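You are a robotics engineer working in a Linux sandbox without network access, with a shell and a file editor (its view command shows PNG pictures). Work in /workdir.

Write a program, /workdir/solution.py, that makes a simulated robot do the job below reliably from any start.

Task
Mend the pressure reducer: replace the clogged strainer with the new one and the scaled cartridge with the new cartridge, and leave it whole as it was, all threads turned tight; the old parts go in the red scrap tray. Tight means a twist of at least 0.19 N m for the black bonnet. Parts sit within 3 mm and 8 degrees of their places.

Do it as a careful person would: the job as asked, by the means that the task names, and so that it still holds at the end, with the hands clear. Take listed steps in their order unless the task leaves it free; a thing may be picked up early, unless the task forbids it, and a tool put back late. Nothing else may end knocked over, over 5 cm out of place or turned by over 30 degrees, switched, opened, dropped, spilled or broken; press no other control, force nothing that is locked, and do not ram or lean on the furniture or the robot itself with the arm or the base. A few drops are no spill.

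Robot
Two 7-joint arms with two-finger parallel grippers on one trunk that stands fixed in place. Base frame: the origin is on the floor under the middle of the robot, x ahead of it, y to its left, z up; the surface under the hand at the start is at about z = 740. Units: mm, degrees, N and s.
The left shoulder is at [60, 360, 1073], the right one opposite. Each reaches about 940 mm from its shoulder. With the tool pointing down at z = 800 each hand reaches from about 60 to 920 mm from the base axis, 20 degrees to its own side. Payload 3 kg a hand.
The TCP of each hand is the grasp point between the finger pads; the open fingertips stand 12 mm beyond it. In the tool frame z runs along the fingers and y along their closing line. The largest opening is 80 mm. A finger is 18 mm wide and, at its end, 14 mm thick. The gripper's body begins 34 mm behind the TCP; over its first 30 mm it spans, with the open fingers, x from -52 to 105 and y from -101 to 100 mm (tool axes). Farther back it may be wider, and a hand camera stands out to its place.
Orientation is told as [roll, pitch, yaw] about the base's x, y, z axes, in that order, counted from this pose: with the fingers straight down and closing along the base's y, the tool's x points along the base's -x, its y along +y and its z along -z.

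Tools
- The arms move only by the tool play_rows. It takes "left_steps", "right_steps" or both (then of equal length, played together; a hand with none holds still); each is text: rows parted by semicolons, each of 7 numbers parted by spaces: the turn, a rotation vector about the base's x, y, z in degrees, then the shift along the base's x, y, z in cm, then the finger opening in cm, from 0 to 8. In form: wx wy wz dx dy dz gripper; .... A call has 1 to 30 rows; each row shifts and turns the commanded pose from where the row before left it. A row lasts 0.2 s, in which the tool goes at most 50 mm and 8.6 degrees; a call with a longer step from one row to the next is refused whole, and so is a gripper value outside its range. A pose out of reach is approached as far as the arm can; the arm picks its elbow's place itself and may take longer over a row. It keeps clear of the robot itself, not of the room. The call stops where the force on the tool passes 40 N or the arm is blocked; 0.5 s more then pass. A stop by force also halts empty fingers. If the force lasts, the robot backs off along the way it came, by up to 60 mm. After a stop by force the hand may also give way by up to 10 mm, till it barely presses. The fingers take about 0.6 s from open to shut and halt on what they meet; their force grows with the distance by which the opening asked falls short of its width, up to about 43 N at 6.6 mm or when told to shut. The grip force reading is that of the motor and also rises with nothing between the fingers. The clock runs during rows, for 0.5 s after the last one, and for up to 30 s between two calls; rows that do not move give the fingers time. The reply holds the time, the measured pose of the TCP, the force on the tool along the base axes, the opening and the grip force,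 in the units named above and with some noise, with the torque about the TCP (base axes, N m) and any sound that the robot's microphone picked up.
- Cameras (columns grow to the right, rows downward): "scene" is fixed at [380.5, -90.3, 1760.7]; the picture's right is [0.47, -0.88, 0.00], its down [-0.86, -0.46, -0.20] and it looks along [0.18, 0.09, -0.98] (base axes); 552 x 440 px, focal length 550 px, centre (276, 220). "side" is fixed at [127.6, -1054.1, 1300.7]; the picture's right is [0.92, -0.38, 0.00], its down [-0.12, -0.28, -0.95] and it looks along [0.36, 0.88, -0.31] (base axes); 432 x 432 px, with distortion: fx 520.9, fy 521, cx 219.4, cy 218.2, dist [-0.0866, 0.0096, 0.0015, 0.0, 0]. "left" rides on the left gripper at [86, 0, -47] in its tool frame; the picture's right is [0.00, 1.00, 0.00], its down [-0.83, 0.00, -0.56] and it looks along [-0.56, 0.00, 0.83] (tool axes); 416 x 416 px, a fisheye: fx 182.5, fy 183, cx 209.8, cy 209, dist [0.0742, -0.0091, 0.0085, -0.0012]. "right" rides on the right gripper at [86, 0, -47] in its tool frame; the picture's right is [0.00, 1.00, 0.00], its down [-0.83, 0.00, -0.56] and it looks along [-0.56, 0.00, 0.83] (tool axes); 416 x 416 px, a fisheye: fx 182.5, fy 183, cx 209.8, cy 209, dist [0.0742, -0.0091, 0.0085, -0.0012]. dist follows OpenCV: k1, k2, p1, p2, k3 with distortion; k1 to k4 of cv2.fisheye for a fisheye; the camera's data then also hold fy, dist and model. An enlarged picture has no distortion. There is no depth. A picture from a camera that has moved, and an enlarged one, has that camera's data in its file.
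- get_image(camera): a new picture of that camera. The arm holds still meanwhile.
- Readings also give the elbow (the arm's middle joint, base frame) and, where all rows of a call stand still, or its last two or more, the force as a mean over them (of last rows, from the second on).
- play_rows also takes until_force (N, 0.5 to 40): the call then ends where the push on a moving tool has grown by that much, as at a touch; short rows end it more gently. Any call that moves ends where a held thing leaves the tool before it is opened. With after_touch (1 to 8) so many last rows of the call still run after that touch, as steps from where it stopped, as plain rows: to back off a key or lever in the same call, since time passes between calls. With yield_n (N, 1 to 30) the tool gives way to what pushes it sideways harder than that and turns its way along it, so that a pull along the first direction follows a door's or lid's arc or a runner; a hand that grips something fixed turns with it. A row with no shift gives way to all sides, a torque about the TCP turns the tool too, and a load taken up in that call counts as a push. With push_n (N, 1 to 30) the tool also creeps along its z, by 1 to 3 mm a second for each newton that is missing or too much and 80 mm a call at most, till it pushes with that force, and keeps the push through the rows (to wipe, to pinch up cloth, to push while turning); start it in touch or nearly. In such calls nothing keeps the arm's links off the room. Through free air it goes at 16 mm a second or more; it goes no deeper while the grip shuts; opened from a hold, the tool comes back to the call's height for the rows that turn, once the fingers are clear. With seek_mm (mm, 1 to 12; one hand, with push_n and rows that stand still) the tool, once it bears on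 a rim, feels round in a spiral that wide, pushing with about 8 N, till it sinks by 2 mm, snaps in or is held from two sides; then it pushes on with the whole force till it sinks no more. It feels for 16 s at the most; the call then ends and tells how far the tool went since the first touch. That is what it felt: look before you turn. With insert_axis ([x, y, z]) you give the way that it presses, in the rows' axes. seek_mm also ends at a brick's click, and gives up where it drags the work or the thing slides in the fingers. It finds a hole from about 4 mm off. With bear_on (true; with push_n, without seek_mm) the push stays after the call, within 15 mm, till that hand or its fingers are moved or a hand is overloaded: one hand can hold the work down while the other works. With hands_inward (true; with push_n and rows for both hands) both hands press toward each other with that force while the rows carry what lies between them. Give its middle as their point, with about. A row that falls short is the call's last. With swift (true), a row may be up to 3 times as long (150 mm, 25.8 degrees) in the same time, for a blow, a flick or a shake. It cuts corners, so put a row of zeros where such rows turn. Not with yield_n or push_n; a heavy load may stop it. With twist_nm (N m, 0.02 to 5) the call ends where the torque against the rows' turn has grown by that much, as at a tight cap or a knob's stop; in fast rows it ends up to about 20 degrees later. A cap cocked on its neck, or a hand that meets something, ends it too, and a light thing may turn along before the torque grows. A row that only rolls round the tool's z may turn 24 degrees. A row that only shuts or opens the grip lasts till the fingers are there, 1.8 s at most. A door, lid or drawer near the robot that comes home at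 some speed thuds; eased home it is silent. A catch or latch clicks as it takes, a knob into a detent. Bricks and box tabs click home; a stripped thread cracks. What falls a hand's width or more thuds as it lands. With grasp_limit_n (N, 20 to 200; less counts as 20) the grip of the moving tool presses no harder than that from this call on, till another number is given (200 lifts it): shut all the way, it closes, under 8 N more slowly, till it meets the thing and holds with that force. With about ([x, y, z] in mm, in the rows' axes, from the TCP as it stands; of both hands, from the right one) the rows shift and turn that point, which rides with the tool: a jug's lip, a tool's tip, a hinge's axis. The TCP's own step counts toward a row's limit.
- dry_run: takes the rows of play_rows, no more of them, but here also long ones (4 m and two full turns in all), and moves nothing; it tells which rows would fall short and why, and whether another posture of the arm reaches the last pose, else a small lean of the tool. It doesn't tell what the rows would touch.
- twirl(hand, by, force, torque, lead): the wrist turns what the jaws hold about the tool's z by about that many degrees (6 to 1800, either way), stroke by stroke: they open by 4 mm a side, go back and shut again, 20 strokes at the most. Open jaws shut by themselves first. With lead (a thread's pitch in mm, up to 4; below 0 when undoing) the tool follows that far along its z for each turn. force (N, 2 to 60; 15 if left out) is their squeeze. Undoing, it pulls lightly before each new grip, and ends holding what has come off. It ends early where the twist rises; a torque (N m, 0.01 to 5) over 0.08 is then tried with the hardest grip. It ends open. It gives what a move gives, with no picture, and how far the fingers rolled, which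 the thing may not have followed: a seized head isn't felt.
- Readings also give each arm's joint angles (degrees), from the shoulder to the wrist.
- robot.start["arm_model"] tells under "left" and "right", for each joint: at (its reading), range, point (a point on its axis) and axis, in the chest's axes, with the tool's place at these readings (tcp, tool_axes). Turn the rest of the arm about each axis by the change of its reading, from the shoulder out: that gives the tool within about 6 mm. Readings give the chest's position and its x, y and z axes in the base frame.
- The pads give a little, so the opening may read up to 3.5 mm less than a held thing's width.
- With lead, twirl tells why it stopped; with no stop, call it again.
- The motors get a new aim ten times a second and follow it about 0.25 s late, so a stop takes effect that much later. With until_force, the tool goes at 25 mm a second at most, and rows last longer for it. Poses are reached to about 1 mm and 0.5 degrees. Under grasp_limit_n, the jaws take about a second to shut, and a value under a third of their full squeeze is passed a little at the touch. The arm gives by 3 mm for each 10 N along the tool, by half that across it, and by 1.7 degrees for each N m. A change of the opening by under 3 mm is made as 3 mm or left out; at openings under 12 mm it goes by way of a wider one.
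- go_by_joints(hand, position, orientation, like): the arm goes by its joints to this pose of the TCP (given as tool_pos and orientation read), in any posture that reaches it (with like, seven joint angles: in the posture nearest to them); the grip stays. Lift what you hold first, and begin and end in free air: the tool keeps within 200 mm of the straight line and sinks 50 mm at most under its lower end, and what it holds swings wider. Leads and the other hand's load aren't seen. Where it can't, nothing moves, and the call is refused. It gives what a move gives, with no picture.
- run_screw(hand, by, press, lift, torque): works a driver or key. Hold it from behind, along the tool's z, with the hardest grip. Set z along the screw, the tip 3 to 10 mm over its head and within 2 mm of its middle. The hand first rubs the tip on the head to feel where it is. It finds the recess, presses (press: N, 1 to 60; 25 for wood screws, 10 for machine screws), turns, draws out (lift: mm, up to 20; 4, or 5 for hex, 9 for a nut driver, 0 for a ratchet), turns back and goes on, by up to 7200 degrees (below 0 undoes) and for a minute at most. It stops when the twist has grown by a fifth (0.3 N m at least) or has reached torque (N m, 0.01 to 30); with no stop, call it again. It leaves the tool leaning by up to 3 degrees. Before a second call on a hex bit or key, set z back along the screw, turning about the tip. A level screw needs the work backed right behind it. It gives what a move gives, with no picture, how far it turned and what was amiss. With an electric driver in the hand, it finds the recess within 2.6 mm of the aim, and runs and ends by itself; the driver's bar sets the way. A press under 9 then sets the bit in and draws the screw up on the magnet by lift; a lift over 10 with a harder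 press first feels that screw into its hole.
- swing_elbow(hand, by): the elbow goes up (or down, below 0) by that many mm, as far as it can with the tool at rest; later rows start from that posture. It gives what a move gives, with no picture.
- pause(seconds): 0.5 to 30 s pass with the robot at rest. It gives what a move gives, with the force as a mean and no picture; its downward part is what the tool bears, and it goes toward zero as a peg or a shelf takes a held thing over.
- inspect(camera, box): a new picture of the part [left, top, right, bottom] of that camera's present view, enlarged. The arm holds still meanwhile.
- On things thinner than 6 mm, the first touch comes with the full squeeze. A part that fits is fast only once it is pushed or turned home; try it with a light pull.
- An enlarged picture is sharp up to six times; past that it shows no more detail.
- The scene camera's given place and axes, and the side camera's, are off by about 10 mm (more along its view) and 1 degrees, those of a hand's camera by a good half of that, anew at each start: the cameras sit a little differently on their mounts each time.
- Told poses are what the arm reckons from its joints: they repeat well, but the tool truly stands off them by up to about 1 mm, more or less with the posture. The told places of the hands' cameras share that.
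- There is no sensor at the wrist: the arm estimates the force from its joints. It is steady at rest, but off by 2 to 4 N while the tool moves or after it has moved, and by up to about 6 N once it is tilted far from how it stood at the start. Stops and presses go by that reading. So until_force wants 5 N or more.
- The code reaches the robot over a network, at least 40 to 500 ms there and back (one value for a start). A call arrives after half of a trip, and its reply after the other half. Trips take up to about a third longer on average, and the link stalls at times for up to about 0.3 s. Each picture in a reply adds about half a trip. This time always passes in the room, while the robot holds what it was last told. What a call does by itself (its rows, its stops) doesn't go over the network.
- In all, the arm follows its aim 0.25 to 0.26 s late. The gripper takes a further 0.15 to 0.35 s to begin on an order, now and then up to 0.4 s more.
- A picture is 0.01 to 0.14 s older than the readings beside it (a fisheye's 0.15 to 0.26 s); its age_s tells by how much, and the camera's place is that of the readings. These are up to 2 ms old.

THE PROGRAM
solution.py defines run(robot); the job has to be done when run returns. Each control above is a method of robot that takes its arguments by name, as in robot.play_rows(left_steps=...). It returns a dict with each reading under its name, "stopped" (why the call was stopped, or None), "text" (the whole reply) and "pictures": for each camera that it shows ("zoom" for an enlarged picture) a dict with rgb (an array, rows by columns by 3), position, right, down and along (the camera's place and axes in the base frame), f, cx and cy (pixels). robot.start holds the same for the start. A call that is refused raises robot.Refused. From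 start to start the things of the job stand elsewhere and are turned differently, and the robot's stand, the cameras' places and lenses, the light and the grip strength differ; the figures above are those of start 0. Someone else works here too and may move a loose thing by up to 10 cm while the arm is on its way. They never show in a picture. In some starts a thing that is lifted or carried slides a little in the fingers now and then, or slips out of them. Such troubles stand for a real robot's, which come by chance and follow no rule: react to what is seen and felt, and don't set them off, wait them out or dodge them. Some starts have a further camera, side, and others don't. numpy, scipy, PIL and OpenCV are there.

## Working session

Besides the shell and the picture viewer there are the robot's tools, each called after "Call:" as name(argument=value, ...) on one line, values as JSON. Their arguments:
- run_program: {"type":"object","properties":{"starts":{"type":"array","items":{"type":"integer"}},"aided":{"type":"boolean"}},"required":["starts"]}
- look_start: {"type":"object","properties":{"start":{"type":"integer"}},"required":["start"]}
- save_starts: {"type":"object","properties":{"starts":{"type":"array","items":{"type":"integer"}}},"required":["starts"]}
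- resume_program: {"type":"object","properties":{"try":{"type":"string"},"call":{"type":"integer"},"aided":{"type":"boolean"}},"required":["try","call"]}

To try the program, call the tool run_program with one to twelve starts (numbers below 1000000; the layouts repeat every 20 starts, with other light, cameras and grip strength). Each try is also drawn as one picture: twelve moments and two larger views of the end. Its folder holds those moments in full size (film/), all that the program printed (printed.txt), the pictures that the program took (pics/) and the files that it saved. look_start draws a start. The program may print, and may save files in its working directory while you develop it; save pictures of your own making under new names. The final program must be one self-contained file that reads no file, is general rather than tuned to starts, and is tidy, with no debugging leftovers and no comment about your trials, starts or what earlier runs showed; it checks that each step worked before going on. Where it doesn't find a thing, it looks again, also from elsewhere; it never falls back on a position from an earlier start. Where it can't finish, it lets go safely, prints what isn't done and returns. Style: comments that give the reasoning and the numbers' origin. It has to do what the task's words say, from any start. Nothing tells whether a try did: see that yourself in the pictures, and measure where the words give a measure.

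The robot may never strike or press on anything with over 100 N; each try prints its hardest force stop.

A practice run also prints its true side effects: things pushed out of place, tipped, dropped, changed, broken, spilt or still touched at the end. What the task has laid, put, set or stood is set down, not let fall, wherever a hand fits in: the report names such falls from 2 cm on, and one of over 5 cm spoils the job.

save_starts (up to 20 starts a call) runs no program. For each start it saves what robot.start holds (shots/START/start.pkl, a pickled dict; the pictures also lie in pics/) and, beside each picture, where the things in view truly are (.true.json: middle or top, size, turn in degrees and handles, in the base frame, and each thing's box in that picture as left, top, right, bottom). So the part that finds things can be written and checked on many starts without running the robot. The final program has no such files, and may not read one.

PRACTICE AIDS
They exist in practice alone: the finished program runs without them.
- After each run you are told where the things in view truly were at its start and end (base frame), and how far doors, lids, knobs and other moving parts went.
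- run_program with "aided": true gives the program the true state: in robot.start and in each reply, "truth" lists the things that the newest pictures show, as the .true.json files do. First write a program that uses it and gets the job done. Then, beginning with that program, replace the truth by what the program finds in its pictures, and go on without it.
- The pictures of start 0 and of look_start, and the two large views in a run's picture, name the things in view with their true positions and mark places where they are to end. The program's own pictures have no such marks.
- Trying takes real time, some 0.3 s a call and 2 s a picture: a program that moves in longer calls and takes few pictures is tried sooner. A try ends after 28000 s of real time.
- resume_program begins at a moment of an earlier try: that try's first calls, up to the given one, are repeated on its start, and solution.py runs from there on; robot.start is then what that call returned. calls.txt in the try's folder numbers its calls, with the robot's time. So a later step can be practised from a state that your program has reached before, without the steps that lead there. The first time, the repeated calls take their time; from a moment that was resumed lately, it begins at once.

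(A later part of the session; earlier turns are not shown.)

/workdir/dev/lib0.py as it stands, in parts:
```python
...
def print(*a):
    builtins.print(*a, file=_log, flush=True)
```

Call:
run_program(starts=[0,1,3,4,5,6,7,8,9,10,11,13], aided=true)

```text
start 0: the program ran to its end; ended at 136 s after 74 calls; force stops 0; side effects: none; picture: runs/013_start0/film.png
truly, at the start (base frame, mm): new strainer middle [639.0, -149.0, 759.0], turned -178.0 degrees; new cartridge middle [613.0, 1.0, 769.0], turned 73.0 degrees; black bonnet middle [535.0, -35.0, 857.0], turned -90.0 degrees; scrap top [481.0, 180.0, 744.0], turned -75.0 degrees; long cut tube middle [592.0, 260.0, 754.0], turned 0.0 degrees; red scrap tray middle [481.0, 180.0, 754.0], turned -75.0 degrees; long cut tube middle [640.0, 260.0, 754.0], turned 0.0 degrees; long cut tube middle [688.0, 260.0, 754.0], turned 0.0 degrees; bright copper tee middle [447.0, 286.0, 749.0], turned 175.0 degrees; red-handled ball valve middle [504.0, 349.0, 765.0], turned -84.0 degrees; bright end cap middle [452.0, 395.0, 747.0], turned 90.0 degrees; pressure reducer leaflet middle [916.0, -28.0, 873.0], turned -79.0 degrees; blue soldering case middle [745.0, -520.0, 759.0], turned -90.0 degrees; bright copper elbow middle [517.0, 456.0, 749.0], turned 155.0 degrees
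truly, at the end (base frame, mm): new strainer middle [639.0, -149.0, 759.0], turned -178.0 degrees; new cartridge middle [613.0, 1.0, 769.0], turned 73.0 degrees; yellow slip ring middle [535.0, -35.0, 833.0], turned -87.0 degrees; red valve spring middle [535.0, -35.0, 852.0], turned -84.0 degrees; brass spring plate middle [427.0, -308.0, 751.0], turned -17.0 degrees; black bonnet middle [449.0, 5.0, 791.0], turned -26.0 degrees; clogged strainer middle [535.0, -36.0, 803.0], turned -88.0 degrees; scaled cartridge middle [535.0, -35.0, 818.0], turned -87.0 degrees; scrap top [481.0, 180.0, 744.0], turned -75.0 degrees; pressure reducer leaflet middle [916.0, -28.0, 873.0], turned -79.0 degrees; red scrap tray middle [481.0, 180.0, 754.0], turned -75.0 degrees; blue-handled ball valve middle [484.0, 562.0, 765.0], turned -98.0 degrees; bright end cap middle [444.0, 450.0, 747.0], turned 90.0 degrees; bright end cap middle [450.0, 505.0, 747.0], turned 90.0 degrees; bright end cap middle [452.0, 395.0, 747.0], turned 90.0 degrees; red-handled ball valve middle [504.0, 349.0, 765.0], turned -84.0 degrees

start 1: the program ran to its end; ended at 403 s after 318 calls; force stops 0; side effects: none; picture: runs/013_start1/film.png
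truly, at the start (base frame, mm): new strainer middle [481.0, -183.0, 759.0], turned 10.0 degrees; new cartridge middle [585.0, -136.0, 769.0], turned -48.0 degrees; black bonnet middle [485.0, -35.0, 857.0], turned -90.0 degrees; scrap top [421.0, 160.0, 744.0], turned -109.0 degrees; long cut tube middle [542.0, 260.0, 754.0], turned 0.0 degrees; red scrap tray middle [421.0, 160.0, 754.0], turned -109.0 degrees; long cut tube middle [590.0, 260.0, 754.0], turned 0.0 degrees; long cut tube middle [638.0, 260.0, 754.0], turned 0.0 degrees; red-handled ball valve middle [454.0, 349.0, 765.0], turned -84.0 degrees
truly, at the end (base frame, mm): new strainer middle [485.0, -35.0, 803.0], turned -51.0 degrees; new cartridge middle [485.0, -35.0, 818.0], turned -49.0 degrees; black bonnet middle [485.0, -35.0, 857.0], turned -45.0 degrees; clogged strainer middle [397.0, 168.0, 763.0], turned -109.0 degrees; scaled cartridge middle [446.0, 151.0, 773.0], turned -109.0 degrees; scrap top [421.0, 160.0, 744.0], turned -109.0 degrees; red scrap tray middle [421.0, 160.0, 754.0], turned -109.0 degrees; pressure reducer leaflet middle [821.0, -10.0, 873.0], turned -83.0 degrees; long cut tube middle [542.0, 260.0, 754.0], turned 0.0 degrees; long cut tube middle [590.0, 260.0, 754.0], turned 0.0 degrees; long cut tube middle [638.0, 260.0, 754.0], turned 0.0 degrees; bright copper tee middle [397.0, 286.0, 749.0], turned 175.0 degrees; blue-handled ball valve middle [434.0, 562.0, 765.0], turned -98.0 degrees; bright end cap middle [400.0, 505.0, 747.0], turned 90.0 degrees; bright end cap middle [394.0, 450.0, 747.0], turned 90.0 degrees; bright copper elbow middle [467.0, 456.0, 749.0], turned 155.0 degrees

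start 3: the program ran to its end; ended at 195 s after 174 calls; force stops 0; side effects: none; picture: runs/013_start3/film.png
truly, at the start (base frame, mm): new strainer middle [568.0, -181.0, 759.0], turned 88.0 degrees; new cartridge middle [695.0, -132.0, 769.0], turned 8.0 degrees; black bonnet middle [535.0, -35.0, 857.0], turned -90.0 degrees; scrap top [487.0, 174.0, 744.0], turned -54.0 degrees; long cut tube middle [592.0, 260.0, 754.0], turned 0.0 degrees; red scrap tray middle [487.0, 174.0, 754.0], turned -54.0 degrees; red-handled ball valve middle [504.0, 349.0, 765.0], turned -84.0 degrees; bright copper tee middle [447.0, 286.0, 749.0], turned 175.0 degrees; long cut tube middle [640.0, 260.0, 754.0], turned 0.0 degrees; long cut tube middle [688.0, 260.0, 754.0], turned 0.0 degrees; bright end cap middle [452.0, 395.0, 747.0], turned 90.0 degrees; bright copper elbow middle [517.0, 456.0, 749.0], turned 155.0 degrees; bright end cap middle [444.0, 450.0, 747.0], turned 90.0 degrees; bright end cap middle [450.0, 505.0, 747.0], turned 90.0 degrees
truly, at the end (base frame, mm): new strainer middle [564.0, -165.0, 759.0], turned 55.0 degrees; new cartridge middle [695.0, -132.0, 769.0], turned 8.0 degrees; yellow slip ring middle [431.0, 75.0, 744.0], turned -90.0 degrees; red valve spring middle [640.0, 14.0, 760.0], turned 90.0 degrees; brass spring plate middle [640.0, 14.0, 784.0], turned 90.0 degrees; black bonnet middle [440.0, -75.0, 791.0], turned 52.0 degrees; clogged strainer middle [465.0, 158.0, 763.0], turned -55.0 degrees; scaled cartridge middle [508.0, 188.0, 773.0], turned -54.0 degrees; scrap top [487.0, 174.0, 744.0], turned -54.0 degrees; pressure reducer leaflet middle [854.0, -30.0, 873.0], turned -92.0 degrees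; blue-handled ball valve middle [484.0, 562.0, 765.0], turned -98.0 degrees; bright end cap middle [444.0, 450.0, 747.0], turned 90.0 degrees; bright end cap middle [450.0, 505.0, 747.0], turned 90.0 degrees; red scrap tray middle [487.0, 174.0, 754.0], turned -54.0 degrees; bright end cap middle [452.0, 395.0, 747.0], turned 90.0 degrees; bright copper elbow middle [517.0, 456.0, 749.0], turned 155.0 degrees

start 4: the program ran to its end; ended at 81 s after 49 calls; force stops 0; side effects: none; picture: runs/013_start4/film.png
truly, at the start (base frame, mm): new strainer middle [457.0, -12.0, 759.0], turned -73.0 degrees; new cartridge middle [439.0, -93.0, 769.0], turned 178.0 degrees; black bonnet middle [535.0, 15.0, 857.0], turned -90.0 degrees; scrap top [667.0, 31.0, 744.0], turned 124.0 degrees; long cut tube middle [592.0, 310.0, 754.0], turned 0.0 degrees; long cut tube middle [640.0, 310.0, 754.0], turned 0.0 degrees; blue soldering case middle [745.0, -470.0, 759.0], turned -90.0 degrees; long cut tube middle [688.0, 310.0, 754.0], turned 0.0 degrees; bright copper tee middle [447.0, 336.0, 749.0], turned 175.0 degrees; red-handled ball valve middle [504.0, 399.0, 765.0], turned -84.0 degrees; red scrap tray middle [667.0, 31.0, 754.0], turned 124.0 degrees
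truly, at the end (base frame, mm): new strainer middle [457.0, -12.0, 759.0], turned -73.0 degrees; new cartridge middle [439.0, -93.0, 769.0], turned 178.0 degrees; black bonnet middle [535.0, 15.0, 864.0], turned 176.0 degrees; scrap top [667.0, 31.0, 744.0], turned 124.0 degrees; red scrap tray middle [667.0, 31.0, 754.0], turned 124.0 degrees; pressure reducer leaflet middle [866.0, 19.0, 873.0], turned -90.0 degrees; long cut tube middle [592.0, 310.0, 754.0], turned 0.0 degrees; long cut tube middle [640.0, 310.0, 754.0], turned 0.0 degrees; bright end cap middle [444.0, 500.0, 747.0], turned 90.0 degrees; bright end cap middle [452.0, 445.0, 747.0], turned 90.0 degrees; red-handled ball valve middle [504.0, 399.0, 765.0], turned -84.0 degrees; bright end cap middle [450.0, 555.0, 747.0], turned 90.0 degrees; long cut tube middle [688.0, 310.0, 754.0], turned 0.0 degrees; bright copper tee middle [447.0, 336.0, 749.0], turned 175.0 degrees; blue-handled ball valve middle [484.0, 612.0, 765.0], turned -98.0 degrees; bright copper elbow middle [517.0, 506.0, 749.0], turned 155.0 degrees

start 5: the program ran to its end; ended at 477 s after 318 calls; force stops 0; side effects: none; picture: runs/013_start5/film.png
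truly, at the start (base frame, mm): new strainer middle [583.0, -110.0, 759.0], turned 55.0 degrees; new cartridge middle [654.0, -17.0, 769.0], turned 164.0 degrees; black bonnet middle [485.0, -35.0, 857.0], turned -90.0 degrees; scrap top [554.0, 120.0, 744.0], turned -108.0 degrees; long cut tube middle [542.0, 260.0, 754.0], turned 0.0 degrees; red scrap tray middle [554.0, 120.0, 754.0], turned -108.0 degrees; long cut tube middle [590.0, 260.0, 754.0], turned 0.0 degrees; long cut tube middle [638.0, 260.0, 754.0], turned 0.0 degrees; red-handled ball valve middle [454.0, 349.0, 765.0], turned -84.0 degrees; bright copper tee middle [397.0, 286.0, 749.0], turned 175.0 degrees
truly, at the end (base frame, mm): new strainer middle [485.0, -36.0, 803.0], turned -64.0 degrees; new cartridge middle [485.0, -35.0, 818.0], turned 164.0 degrees; black bonnet middle [485.0, -35.0, 857.0], turned 0.0 degrees; clogged strainer middle [529.0, 128.0, 763.0], turned -108.0 degrees; scaled cartridge middle [579.0, 112.0, 773.0], turned -108.0 degrees; scrap top [554.0, 120.0, 744.0], turned -108.0 degrees; red scrap tray middle [554.0, 120.0, 754.0], turned -108.0 degrees; long cut tube middle [542.0, 260.0, 754.0], turned 0.0 degrees; long cut tube middle [590.0, 260.0, 754.0], turned 0.0 degrees; pressure reducer leaflet middle [850.0, -23.0, 873.0], turned -101.0 degrees; long cut tube middle [638.0, 260.0, 754.0], turned 0.0 degrees; bright copper tee middle [397.0, 286.0, 749.0], turned 175.0 degrees; blue-handled ball valve middle [434.0, 562.0, 765.0], turned -98.0 degrees; bright end cap middle [400.0, 505.0, 747.0], turned 90.0 degrees; bright end cap middle [394.0, 450.0, 747.0], turned 90.0 degrees; bright copper elbow middle [467.0, 456.0, 749.0], turned 155.0 degrees

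start 6: the program ran to its end; ended at 336 s after 301 calls; force stops 0; side effects: none; picture: runs/013_start6/film.png
truly, at the start (base frame, mm): new strainer middle [457.0, -44.0, 759.0], turned 60.0 degrees; new cartridge middle [646.0, -158.0, 769.0], turned -4.0 degrees; black bonnet middle [585.0, 15.0, 857.0], turned -90.0 degrees; scrap top [534.0, 195.0, 744.0], turned -101.0 degrees; long cut tube middle [642.0, 310.0, 754.0], turned 0.0 degrees; long cut tube middle [690.0, 310.0, 754.0], turned 0.0 degrees; red scrap tray middle [534.0, 195.0, 754.0], turned -101.0 degrees; long cut tube middle [738.0, 310.0, 754.0], turned 0.0 degrees; red-handled ball valve middle [554.0, 399.0, 765.0], turned -84.0 degrees; bright copper tee middle [497.0, 336.0, 749.0], turned 175.0 degrees; bright end cap middle [502.0, 445.0, 747.0], turned 90.0 degrees; bright copper elbow middle [568.0, 506.0, 749.0], turned 155.0 degrees; pressure reducer leaflet middle [863.0, -13.0, 873.0], turned -89.0 degrees
truly, at the end (base frame, mm): new strainer middle [585.0, 15.0, 803.0], turned 60.0 degrees; new cartridge middle [585.0, 15.0, 818.0], turned -4.0 degrees; black bonnet middle [585.0, 15.0, 861.0], turned -68.0 degrees; clogged strainer middle [509.0, 200.0, 763.0], turned -101.0 degrees; scaled cartridge middle [560.0, 190.0, 773.0], turned -101.0 degrees; scrap top [535.0, 195.0, 744.0], turned -101.0 degrees; red scrap tray middle [535.0, 195.0, 754.0], turned -101.0 degrees; pressure reducer leaflet middle [863.0, -13.0, 873.0], turned -89.0 degrees; long cut tube middle [642.0, 310.0, 754.0], turned 0.0 degrees; long cut tube middle [690.0, 310.0, 754.0], turned 0.0 degrees; long cut tube middle [738.0, 310.0, 754.0], turned 0.0 degrees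; bright copper tee middle [497.0, 336.0, 749.0], turned 175.0 degrees; bright end cap middle [494.0, 500.0, 747.0], turned 90.0 degrees; bright end cap middle [502.0, 445.0, 747.0], turned 90.0 degrees; bright end cap middle [500.0, 555.0, 747.0], turned 90.0 degrees; red-handled ball valve middle [554.0, 399.0, 765.0], turned -84.0 degrees

start 7: the program ran to its end; ended at 397 s after 318 calls; force stops 0; side effects: none; picture: runs/013_start7/film.png
truly, at the start (base frame, mm): new strainer middle [438.0, -47.0, 759.0], turned -24.0 degrees; new cartridge middle [447.0, -185.0, 769.0], turned 124.0 degrees; black bonnet middle [535.0, -135.0, 857.0], turned -90.0 degrees; scrap top [691.0, -121.0, 744.0], turned -10.0 degrees; long cut tube middle [592.0, 160.0, 754.0], turned 0.0 degrees; long cut tube middle [640.0, 160.0, 754.0], turned 0.0 degrees; long cut tube middle [688.0, 160.0, 754.0], turned 0.0 degrees; red-handled ball valve middle [504.0, 249.0, 765.0], turned -84.0 degrees; bright copper tee middle [447.0, 186.0, 749.0], turned 175.0 degrees
truly, at the end (base frame, mm): new strainer middle [535.0, -134.0, 803.0], turned -9.0 degrees; new cartridge middle [535.0, -134.0, 818.0], turned 124.0 degrees; black bonnet middle [535.0, -135.0, 857.0], turned 149.0 degrees; clogged strainer middle [687.0, -146.0, 763.0], turned -10.0 degrees; scaled cartridge middle [696.0, -97.0, 773.0], turned -10.0 degrees; scrap top [691.0, -121.0, 744.0], turned -10.0 degrees; red scrap tray middle [691.0, -121.0, 754.0], turned -10.0 degrees; long cut tube middle [592.0, 160.0, 754.0], turned 0.0 degrees; long cut tube middle [640.0, 160.0, 754.0], turned 0.0 degrees; long cut tube middle [688.0, 160.0, 754.0], turned 0.0 degrees; bright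 copper tee middle [447.0, 186.0, 749.0], turned 175.0 degrees; pressure reducer leaflet middle [911.0, -125.0, 873.0], turned -79.0 degrees; blue-handled ball valve middle [484.0, 462.0, 765.0], turned -98.0 degrees; medium cut tube middle [558.0, 522.0, 778.0], turned 90.0 degrees; bright copper tee middle [457.0, 534.0, 749.0], turned -172.0 degrees; bright end cap middle [450.0, 405.0, 747.0], turned 90.0 degrees

start 8: the program ran to its end; ended at 433 s after 323 calls; force stops 0; side effects: none; picture: runs/013_start8/film.png
truly, at the start (base frame, mm): new strainer middle [425.0, -87.0, 759.0], turned -178.0 degrees; new cartridge middle [549.0, -234.0, 769.0], turned 153.0 degrees; black bonnet middle [535.0, -85.0, 857.0], turned -90.0 degrees; scrap top [491.0, 93.0, 744.0], turned -86.0 degrees; long cut tube middle [640.0, 210.0, 754.0], turned 0.0 degrees; long cut tube middle [592.0, 210.0, 754.0], turned 0.0 degrees; long cut tube middle [688.0, 210.0, 754.0], turned 0.0 degrees; red-handled ball valve middle [504.0, 299.0, 765.0], turned -84.0 degrees; red scrap tray middle [491.0, 93.0, 754.0], turned -86.0 degrees
truly, at the end (base frame, mm): new strainer middle [535.0, -85.0, 803.0], turned -178.0 degrees; new cartridge middle [535.0, -85.0, 818.0], turned -162.0 degrees; black bonnet middle [535.0, -85.0, 857.0], turned 134.0 degrees; clogged strainer middle [466.0, 91.0, 763.0], turned -86.0 degrees; scaled cartridge middle [517.0, 94.0, 773.0], turned -86.0 degrees; scrap top [491.0, 93.0, 744.0], turned -86.0 degrees; red scrap tray middle [491.0, 93.0, 754.0], turned -86.0 degrees; pressure reducer leaflet middle [809.0, -82.0, 873.0], turned -107.0 degrees; long cut tube middle [592.0, 210.0, 754.0], turned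 0.0 degrees; long cut tube middle [640.0, 210.0, 754.0], turned 0.0 degrees; long cut tube middle [688.0, 210.0, 754.0], turned 0.0 degrees; bright copper tee middle [447.0, 236.0, 749.0], turned 175.0 degrees; blue-handled ball valve middle [484.0, 512.0, 765.0], turned -98.0 degrees; bright end cap middle [450.0, 455.0, 747.0], turned 90.0 degrees; bright end cap middle [444.0, 400.0, 747.0], turned 90.0 degrees; medium cut tube middle [558.0, 572.0, 778.0], turned 90.0 degrees

start 9: the program ran to its end; ended at 396 s after 318 calls; force stops 0; side effects: none; picture: runs/013_start9/film.png
truly, at the start (base frame, mm): new strainer middle [586.0, 120.0, 759.0], turned -27.0 degrees; new cartridge middle [369.0, -102.0, 769.0], turned 83.0 degrees; black bonnet middle [485.0, 65.0, 857.0], turned -90.0 degrees; scrap top [482.0, 239.0, 744.0], turned -97.0 degrees; long cut tube middle [542.0, 360.0, 754.0], turned 0.0 degrees; long cut tube middle [590.0, 360.0, 754.0], turned 0.0 degrees; long cut tube middle [638.0, 360.0, 754.0], turned 0.0 degrees; red-handled ball valve middle [454.0, 449.0, 765.0], turned -84.0 degrees; red scrap tray middle [482.0, 239.0, 754.0], turned -97.0 degrees; bright copper tee middle [397.0, 386.0, 749.0], turned 175.0 degrees; pressure reducer leaflet middle [759.0, 46.0, 873.0], turned -95.0 degrees
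truly, at the end (base frame, mm): new strainer middle [485.0, 65.0, 803.0], turned 153.0 degrees; new cartridge middle [486.0, 65.0, 818.0], turned 85.0 degrees; black bonnet middle [485.0, 65.0, 857.0], turned -45.0 degrees; clogged strainer middle [456.0, 242.0, 763.0], turned -97.0 degrees; scaled cartridge middle [508.0, 236.0, 773.0], turned -97.0 degrees; scrap top [482.0, 239.0, 744.0], turned -97.0 degrees; red scrap tray middle [482.0, 239.0, 754.0], turned -97.0 degrees; pressure reducer leaflet middle [759.0, 46.0, 873.0], turned -95.0 degrees; long cut tube middle [542.0, 360.0, 754.0], turned 0.0 degrees; long cut tube middle [590.0, 360.0, 754.0], turned 0.0 degrees; long cut tube middle [638.0, 360.0, 754.0], turned 0.0 degrees; bright copper tee middle [397.0, 386.0, 749.0], turned 175.0 degrees; red-handled ball valve middle [454.0, 449.0, 765.0], turned -84.0 degrees; bright end cap middle [402.0, 495.0, 747.0], turned 90.0 degrees; bright end cap middle [394.0, 550.0, 747.0], turned 90.0 degrees; bright copper elbow middle [467.0, 556.0, 749.0], turned 155.0 degrees

start 10: the program ran to its end; ended at 328 s after 218 calls; force stops 0; side effects: none; picture: runs/013_start10/film.png
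truly, at the start (base frame, mm): new strainer middle [660.0, -15.0, 759.0], turned 33.0 degrees; new cartridge middle [672.0, 65.0, 769.0], turned -63.0 degrees; black bonnet middle [535.0, 15.0, 857.0], turned -90.0 degrees; scrap top [469.0, 217.0, 744.0], turned -86.0 degrees; red-handled ball valve middle [504.0, 399.0, 765.0], turned -84.0 degrees; long cut tube middle [592.0, 310.0, 754.0], turned 0.0 degrees; long cut tube middle [640.0, 310.0, 754.0], turned 0.0 degrees; long cut tube middle [688.0, 310.0, 754.0], turned 0.0 degrees; bright copper tee middle [447.0, 336.0, 749.0], turned 175.0 degrees; bright end cap middle [452.0, 445.0, 747.0], turned 90.0 degrees; bright copper elbow middle [517.0, 506.0, 749.0], turned 155.0 degrees; red scrap tray middle [469.0, 217.0, 754.0], turned -86.0 degrees; bright end cap middle [444.0, 500.0, 747.0], turned 90.0 degrees
truly, at the end (base frame, mm): new strainer middle [535.0, 15.0, 803.0], turned -132.0 degrees; new cartridge middle [535.0, 15.0, 818.0], turned -64.0 degrees; yellow slip ring middle [596.0, -70.0, 744.0], turned 33.0 degrees; red valve spring middle [450.0, -55.0, 760.0], turned -30.0 degrees; brass spring plate middle [450.0, -55.0, 784.0], turned -30.0 degrees; black bonnet middle [449.0, 55.0, 791.0], turned -26.0 degrees; clogged strainer middle [443.0, 215.0, 763.0], turned -86.0 degrees; scaled cartridge middle [495.0, 220.0, 773.0], turned -86.0 degrees; scrap top [469.0, 217.0, 744.0], turned -86.0 degrees; pressure reducer leaflet middle [870.0, 3.0, 873.0], turned -91.0 degrees; red scrap tray middle [469.0, 217.0, 754.0], turned -86.0 degrees; bright end cap middle [444.0, 500.0, 747.0], turned 90.0 degrees; bright end cap middle [452.0, 445.0, 747.0], turned 90.0 degrees; red-handled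 ball valve middle [504.0, 399.0, 765.0], turned -84.0 degrees; bright end cap middle [450.0, 555.0, 747.0], turned 90.0 degrees; blue-handled ball valve middle [484.0, 612.0, 765.0], turned -98.0 degrees

start 11: the program ran to its end; ended at 399 s after 318 calls; force stops 0; side effects: none; picture: runs/013_start11/film.png
truly, at the start (base frame, mm): new strainer middle [693.0, 26.0, 759.0], turned -14.0 degrees; new cartridge middle [679.0, -174.0, 769.0], turned 154.0 degrees; black bonnet middle [535.0, -85.0, 857.0], turned -90.0 degrees; scrap top [481.0, 118.0, 744.0], turned -98.0 degrees; red-handled ball valve middle [504.0, 299.0, 765.0], turned -84.0 degrees; long cut tube middle [592.0, 210.0, 754.0], turned 0.0 degrees; bright copper tee middle [447.0, 236.0, 749.0], turned 175.0 degrees; long cut tube middle [640.0, 210.0, 754.0], turned 0.0 degrees; red scrap tray middle [481.0, 118.0, 754.0], turned -98.0 degrees; bright end cap middle [452.0, 345.0, 747.0], turned 90.0 degrees; long cut tube middle [688.0, 210.0, 754.0], turned 0.0 degrees; bright copper elbow middle [518.0, 406.0, 749.0], turned 155.0 degrees; bright end cap middle [444.0, 400.0, 747.0], turned 90.0 degrees
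truly, at the end (base frame, mm): new strainer middle [535.0, -85.0, 803.0], turned -14.0 degrees; new cartridge middle [535.0, -85.0, 818.0], turned 154.0 degrees; black bonnet middle [535.0, -85.0, 857.0], turned -45.0 degrees; clogged strainer middle [456.0, 122.0, 763.0], turned -98.0 degrees; scaled cartridge middle [507.0, 113.0, 773.0], turned -98.0 degrees; scrap top [481.0, 118.0, 744.0], turned -98.0 degrees; red scrap tray middle [481.0, 118.0, 754.0], turned -98.0 degrees; long cut tube middle [592.0, 210.0, 754.0], turned 0.0 degrees; long cut tube middle [640.0, 210.0, 754.0], turned 0.0 degrees; pressure reducer leaflet middle [903.0, -68.0, 873.0], turned -88.0 degrees; long cut tube middle [688.0, 210.0, 754.0], turned 0.0 degrees; bright copper tee middle [447.0, 236.0, 749.0], turned 175.0 degrees; blue-handled ball valve middle [484.0, 512.0, 765.0], turned -98.0 degrees; bright end cap middle [450.0, 455.0, 747.0], turned 90.0 degrees; bright end cap middle [444.0, 400.0, 747.0], turned 90.0 degrees; medium cut tube middle [558.0, 572.0, 778.0], turned 90.0 degrees

start 13: the program ran to its end; ended at 425 s after 318 calls; force stops 0; side effects: none; picture: runs/013_start13/film.png
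truly, at the start (base frame, mm): new strainer middle [442.0, -42.0, 759.0], turned -111.0 degrees; new cartridge middle [616.0, 20.0, 769.0], turned 67.0 degrees; black bonnet middle [535.0, -85.0, 857.0], turned -90.0 degrees; scrap top [473.0, 123.0, 744.0], turned -71.0 degrees; red-handled ball valve middle [504.0, 299.0, 765.0], turned -84.0 degrees; long cut tube middle [592.0, 210.0, 754.0], turned 0.0 degrees; red scrap tray middle [473.0, 123.0, 754.0], turned -71.0 degrees; bright copper tee middle [447.0, 236.0, 749.0], turned 175.0 degrees; long cut tube middle [640.0, 210.0, 754.0], turned 0.0 degrees; long cut tube middle [688.0, 210.0, 754.0], turned 0.0 degrees; bright end cap middle [452.0, 345.0, 747.0], turned 90.0 degrees
truly, at the end (base frame, mm): new strainer middle [535.0, -85.0, 803.0], turned -96.0 degrees; new cartridge middle [535.0, -84.0, 818.0], turned 113.0 degrees; black bonnet middle [535.0, -85.0, 857.0], turned -29.0 degrees; clogged strainer middle [449.0, 115.0, 763.0], turned -71.0 degrees; scaled cartridge middle [498.0, 132.0, 773.0], turned -71.0 degrees; scrap top [473.0, 123.0, 744.0], turned -71.0 degrees; red scrap tray middle [473.0, 123.0, 754.0], turned -71.0 degrees; long cut tube middle [592.0, 210.0, 754.0], turned 0.0 degrees; long cut tube middle [640.0, 210.0, 754.0], turned 0.0 degrees; long cut tube middle [688.0, 210.0, 754.0], turned 0.0 degrees; bright copper tee middle [447.0, 236.0, 749.0], turned 175.0 degrees; pressure reducer leaflet middle [910.0, -65.0, 873.0], turned -102.0 degrees; blue-handled ball valve middle [484.0, 512.0, 765.0], turned -98.0 degrees; bright end cap middle [450.0, 455.0, 747.0], turned 90.0 degrees; bright end cap middle [444.0, 400.0, 747.0], turned 90.0 degrees; medium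 cut tube middle [558.0, 572.0, 778.0], turned 90.0 degrees
```

```bash
cd /workdir/runs/; for d in 013*; do echo == $d; grep -E 'MOVED|DROP|>>|seek' $d/log.txt | grep -v 'torque grew' | grep -v 'bonnet.*857.0. 0 arm' | cut -c1-260; grep -A8 DROP $d/log.txt | grep tilt | grep -v "'tilt': 0"; done
```

```text
== 013_start0
   >> 129.3 [610.3 -95.7 884. ] 0.0 ['heard: thud', 'stopped in row 15 (right hand): the held thing left the tool; the commanded pose is now the measured one']
DROPPED red valve spring stopped in row 15 (right hand): the held thing left the tool; the commanded pose is now the measured one [610.3 -95.7 884. ]
     {'name': 'brass spring plate', 'centre': [427.0, -308.0, 751.0], 'size': [25.0, 25.0, 22.0], 'yaw': -17.0, 'tilt': 117, 'foot_top_z': [733.0, 769.0]}
== 013_start1
== 013_start10
   >> 321.8 [593.  -60.5 875.5] 1.2 ['heard: thud', 'stopped in row 7 (right hand): the held thing left the tool; the commanded pose is now the measured one']
DROPPED yellow slip ring stopped in row 7 (right hand): the held thing left the tool; the commanded pose is now the measured one [593.  -60.5 875.5]
== 013_start11
== 013_start13
== 013_start3
   >> 190.7 [ 559.7 -144.4  874.1] 27.0 ['stopped in row 3 (right hand): the held thing left the tool; the commanded pose is now the measured one']
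DROPPED new strainer stopped in row 3 (right hand): the held thing left the tool; the commanded pose is now the measured one [ 559.7 -144.4  874.1]
== 013_start4
   >> 76.7 [535.   14.7 965.2] 25.7 ['stopped in row 9 (right hand): the held thing left the tool; the commanded pose is now the measured one']
DROPPED black bonnet stopped in row 9 (right hand): the held thing left the tool; the commanded pose is now the measured one [535.   14.7 965.2]
== 013_start5
== 013_start6
== 013_start7
== 013_start8
   MOVED yellow slip ring [441.0, -6.0, 744.0] [416.0, -83.0, 744.0] 1 arm [440.9  -6.1 797.7]
   MOVED yellow slip ring [416.0, -83.0, 744.0] [414.0, -90.0, 744.0] 0 arm [440.9  -6.1 797.7]
== 013_start9
```

```bash
cd /workdir/runs/; for d in 013_start0 013_start3 013_start4 013_start10; do echo == $d; grep -B7 DROP $d/log.txt | cut -c1-170; done; echo; for d in 013*; do echo == $d $(grep inhand $d/log.txt | python3 -c "
import sys,re
for l in sys.stdin:
    m=re.search(r'inhand (.*) \[(.*)\] tilt (\d+)',l); v=[float(x) for x in m[2].split()]
    if max(map(abs,v))>1.9 or int(m[3])>1: print(m[1],v,m[3],end='; ')
"); done
```

```text
== 013_start0
   placed bonnet [449.0, 5.0, 791.0] 0
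grip spring t 121.0 [535.3 -35.4 858. ] [0.0, 0.2, 0.1] F [-0.5 -1.3 -1. ] T [ 0.2  -0.12  0.  ] gap 23.4 43.2
   inhand gripped spring [-0.3 -0.6  0. ] tilt 0 gap 23.4
   inhand lifted spring [ 0.3 -0.1  0.6] tilt 0 gap 23.4
spot spring [610. -95.] [ 75. -60.] 7.5
  yaw 120.0 clear 11.1
   >> 129.3 [610.3 -95.7 884. ] 0.0 ['heard: thud', 'stopped in row 15 (right hand): the held thing left the tool; the commanded pose is now the measured one']
DROPPED red valve spring stopped in row 15 (right hand): the held thing left the tool; the commanded pose is now the measured one [610.3 -95.7 884. ]
== 013_start3
   inhand down olds [1.8 1.  0.5] tilt 0 gap 36.0
   placed olds [465.0, 158.0, 763.0] 0
  yaw 75.0 clear 25.4
grip news t 187.4 [ 567.7 -181.8  783.9] [0.3, -0.1, 74.9] F [-1.9 -0.6  1.3] T [-0.03 -0.25  0.07] gap 37.0 39.2
   inhand gripped news [0.3 0.8 0.1] tilt 0 gap 37.0
   inhand lifted news [-0.2  1.   0.2] tilt 0 gap 37.0
   >> 190.7 [ 559.7 -144.4  874.1] 27.0 ['stopped in row 3 (right hand): the held thing left the tool; the commanded pose is now the measured one']
DROPPED new strainer stopped in row 3 (right hand): the held thing left the tool; the commanded pose is now the measured one [ 559.7 -144.4  874.1]
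== 013_start4
undo t 29.8 [534.2  15.3 880.5] [0.0, 0.2, 175.1] F [-4.1 -0.8  1.7] T [ 0.32 -0.07  0.08] gap 36.1 32.7
   inhand undo [ 0.8 -0.3 -0.5] tilt 0 gap 36.1
undo t 74.4 [534.4  14.9 886.1] [0.1, 0.1, 175.1] F [ 0.   1.  -0.9] T [ 0.13  0.01 -0.04] gap 35.6 33.1
   inhand undo [0.6 0.1 0.9] tilt 0 gap 35.6
   >> 76.7 [535.   14.7 965.2] 25.7 ['stopped in row 9 (right hand): the held thing left the tool; the commanded pose is now the measured one']
DROPPED black bonnet stopped in row 9 (right hand): the held thing left the tool; the commanded pose is now the measured one [535.   14.7 965.2]
== 013_start10
   inhand down newc [-0.1 -0.1  0.1] tilt 0 gap 14.3
   placed newc [535.0, 15.0, 818.0] 0
  yaw 165.0 clear 20.8
grip ring t 315.8 [619.4 -95.2 752.8] [0.2, 0.2, 164.9] F [-1.1 -0.1  0.1] T [0.09 0.09 0.1 ] gap 36.3 24.5
   inhand gripped ring [ 1.6 -0.8  0.2] tilt 0 gap 36.3
   inhand lifted ring [ 0.7 -0.4  0.3] tilt 0 gap 36.3
   >> 321.8 [593.  -60.5 875.5] 1.2 ['heard: thud', 'stopped in row 7 (right hand): the held thing left the tool; the commanded pose is now the measured one']
DROPPED yellow slip ring stopped in row 7 (right hand): the held thing left the tool; the commanded pose is now the measured one [593.  -60.5 875.5]

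== 013_start0
== 013_start1 over spring [-2.9, 0.3, 0.0] 0; down spring [-2.6, 0.3, 0.2] 0;
== 013_start10
== 013_start11
== 013_start13
== 013_start3
== 013_start4
== 013_start5
== 013_start6 over ring [0.3, 0.5, -4.4] 0; down ring [-0.1, 0.2, -4.5] 0; over olds [-0.3, -0.7, -3.0] 1; down olds [0.0, -0.9, -2.9] 1; down news [1.1, 0.3, -2.4] 0;
== 013_start7 over bonnet [-0.8, 2.0, -0.1] 0;
== 013_start8
== 013_start9 over ring [-1.6, 0.2, -5.2] 0; down ring [-0.8, -0.5, -4.9] 0;
```

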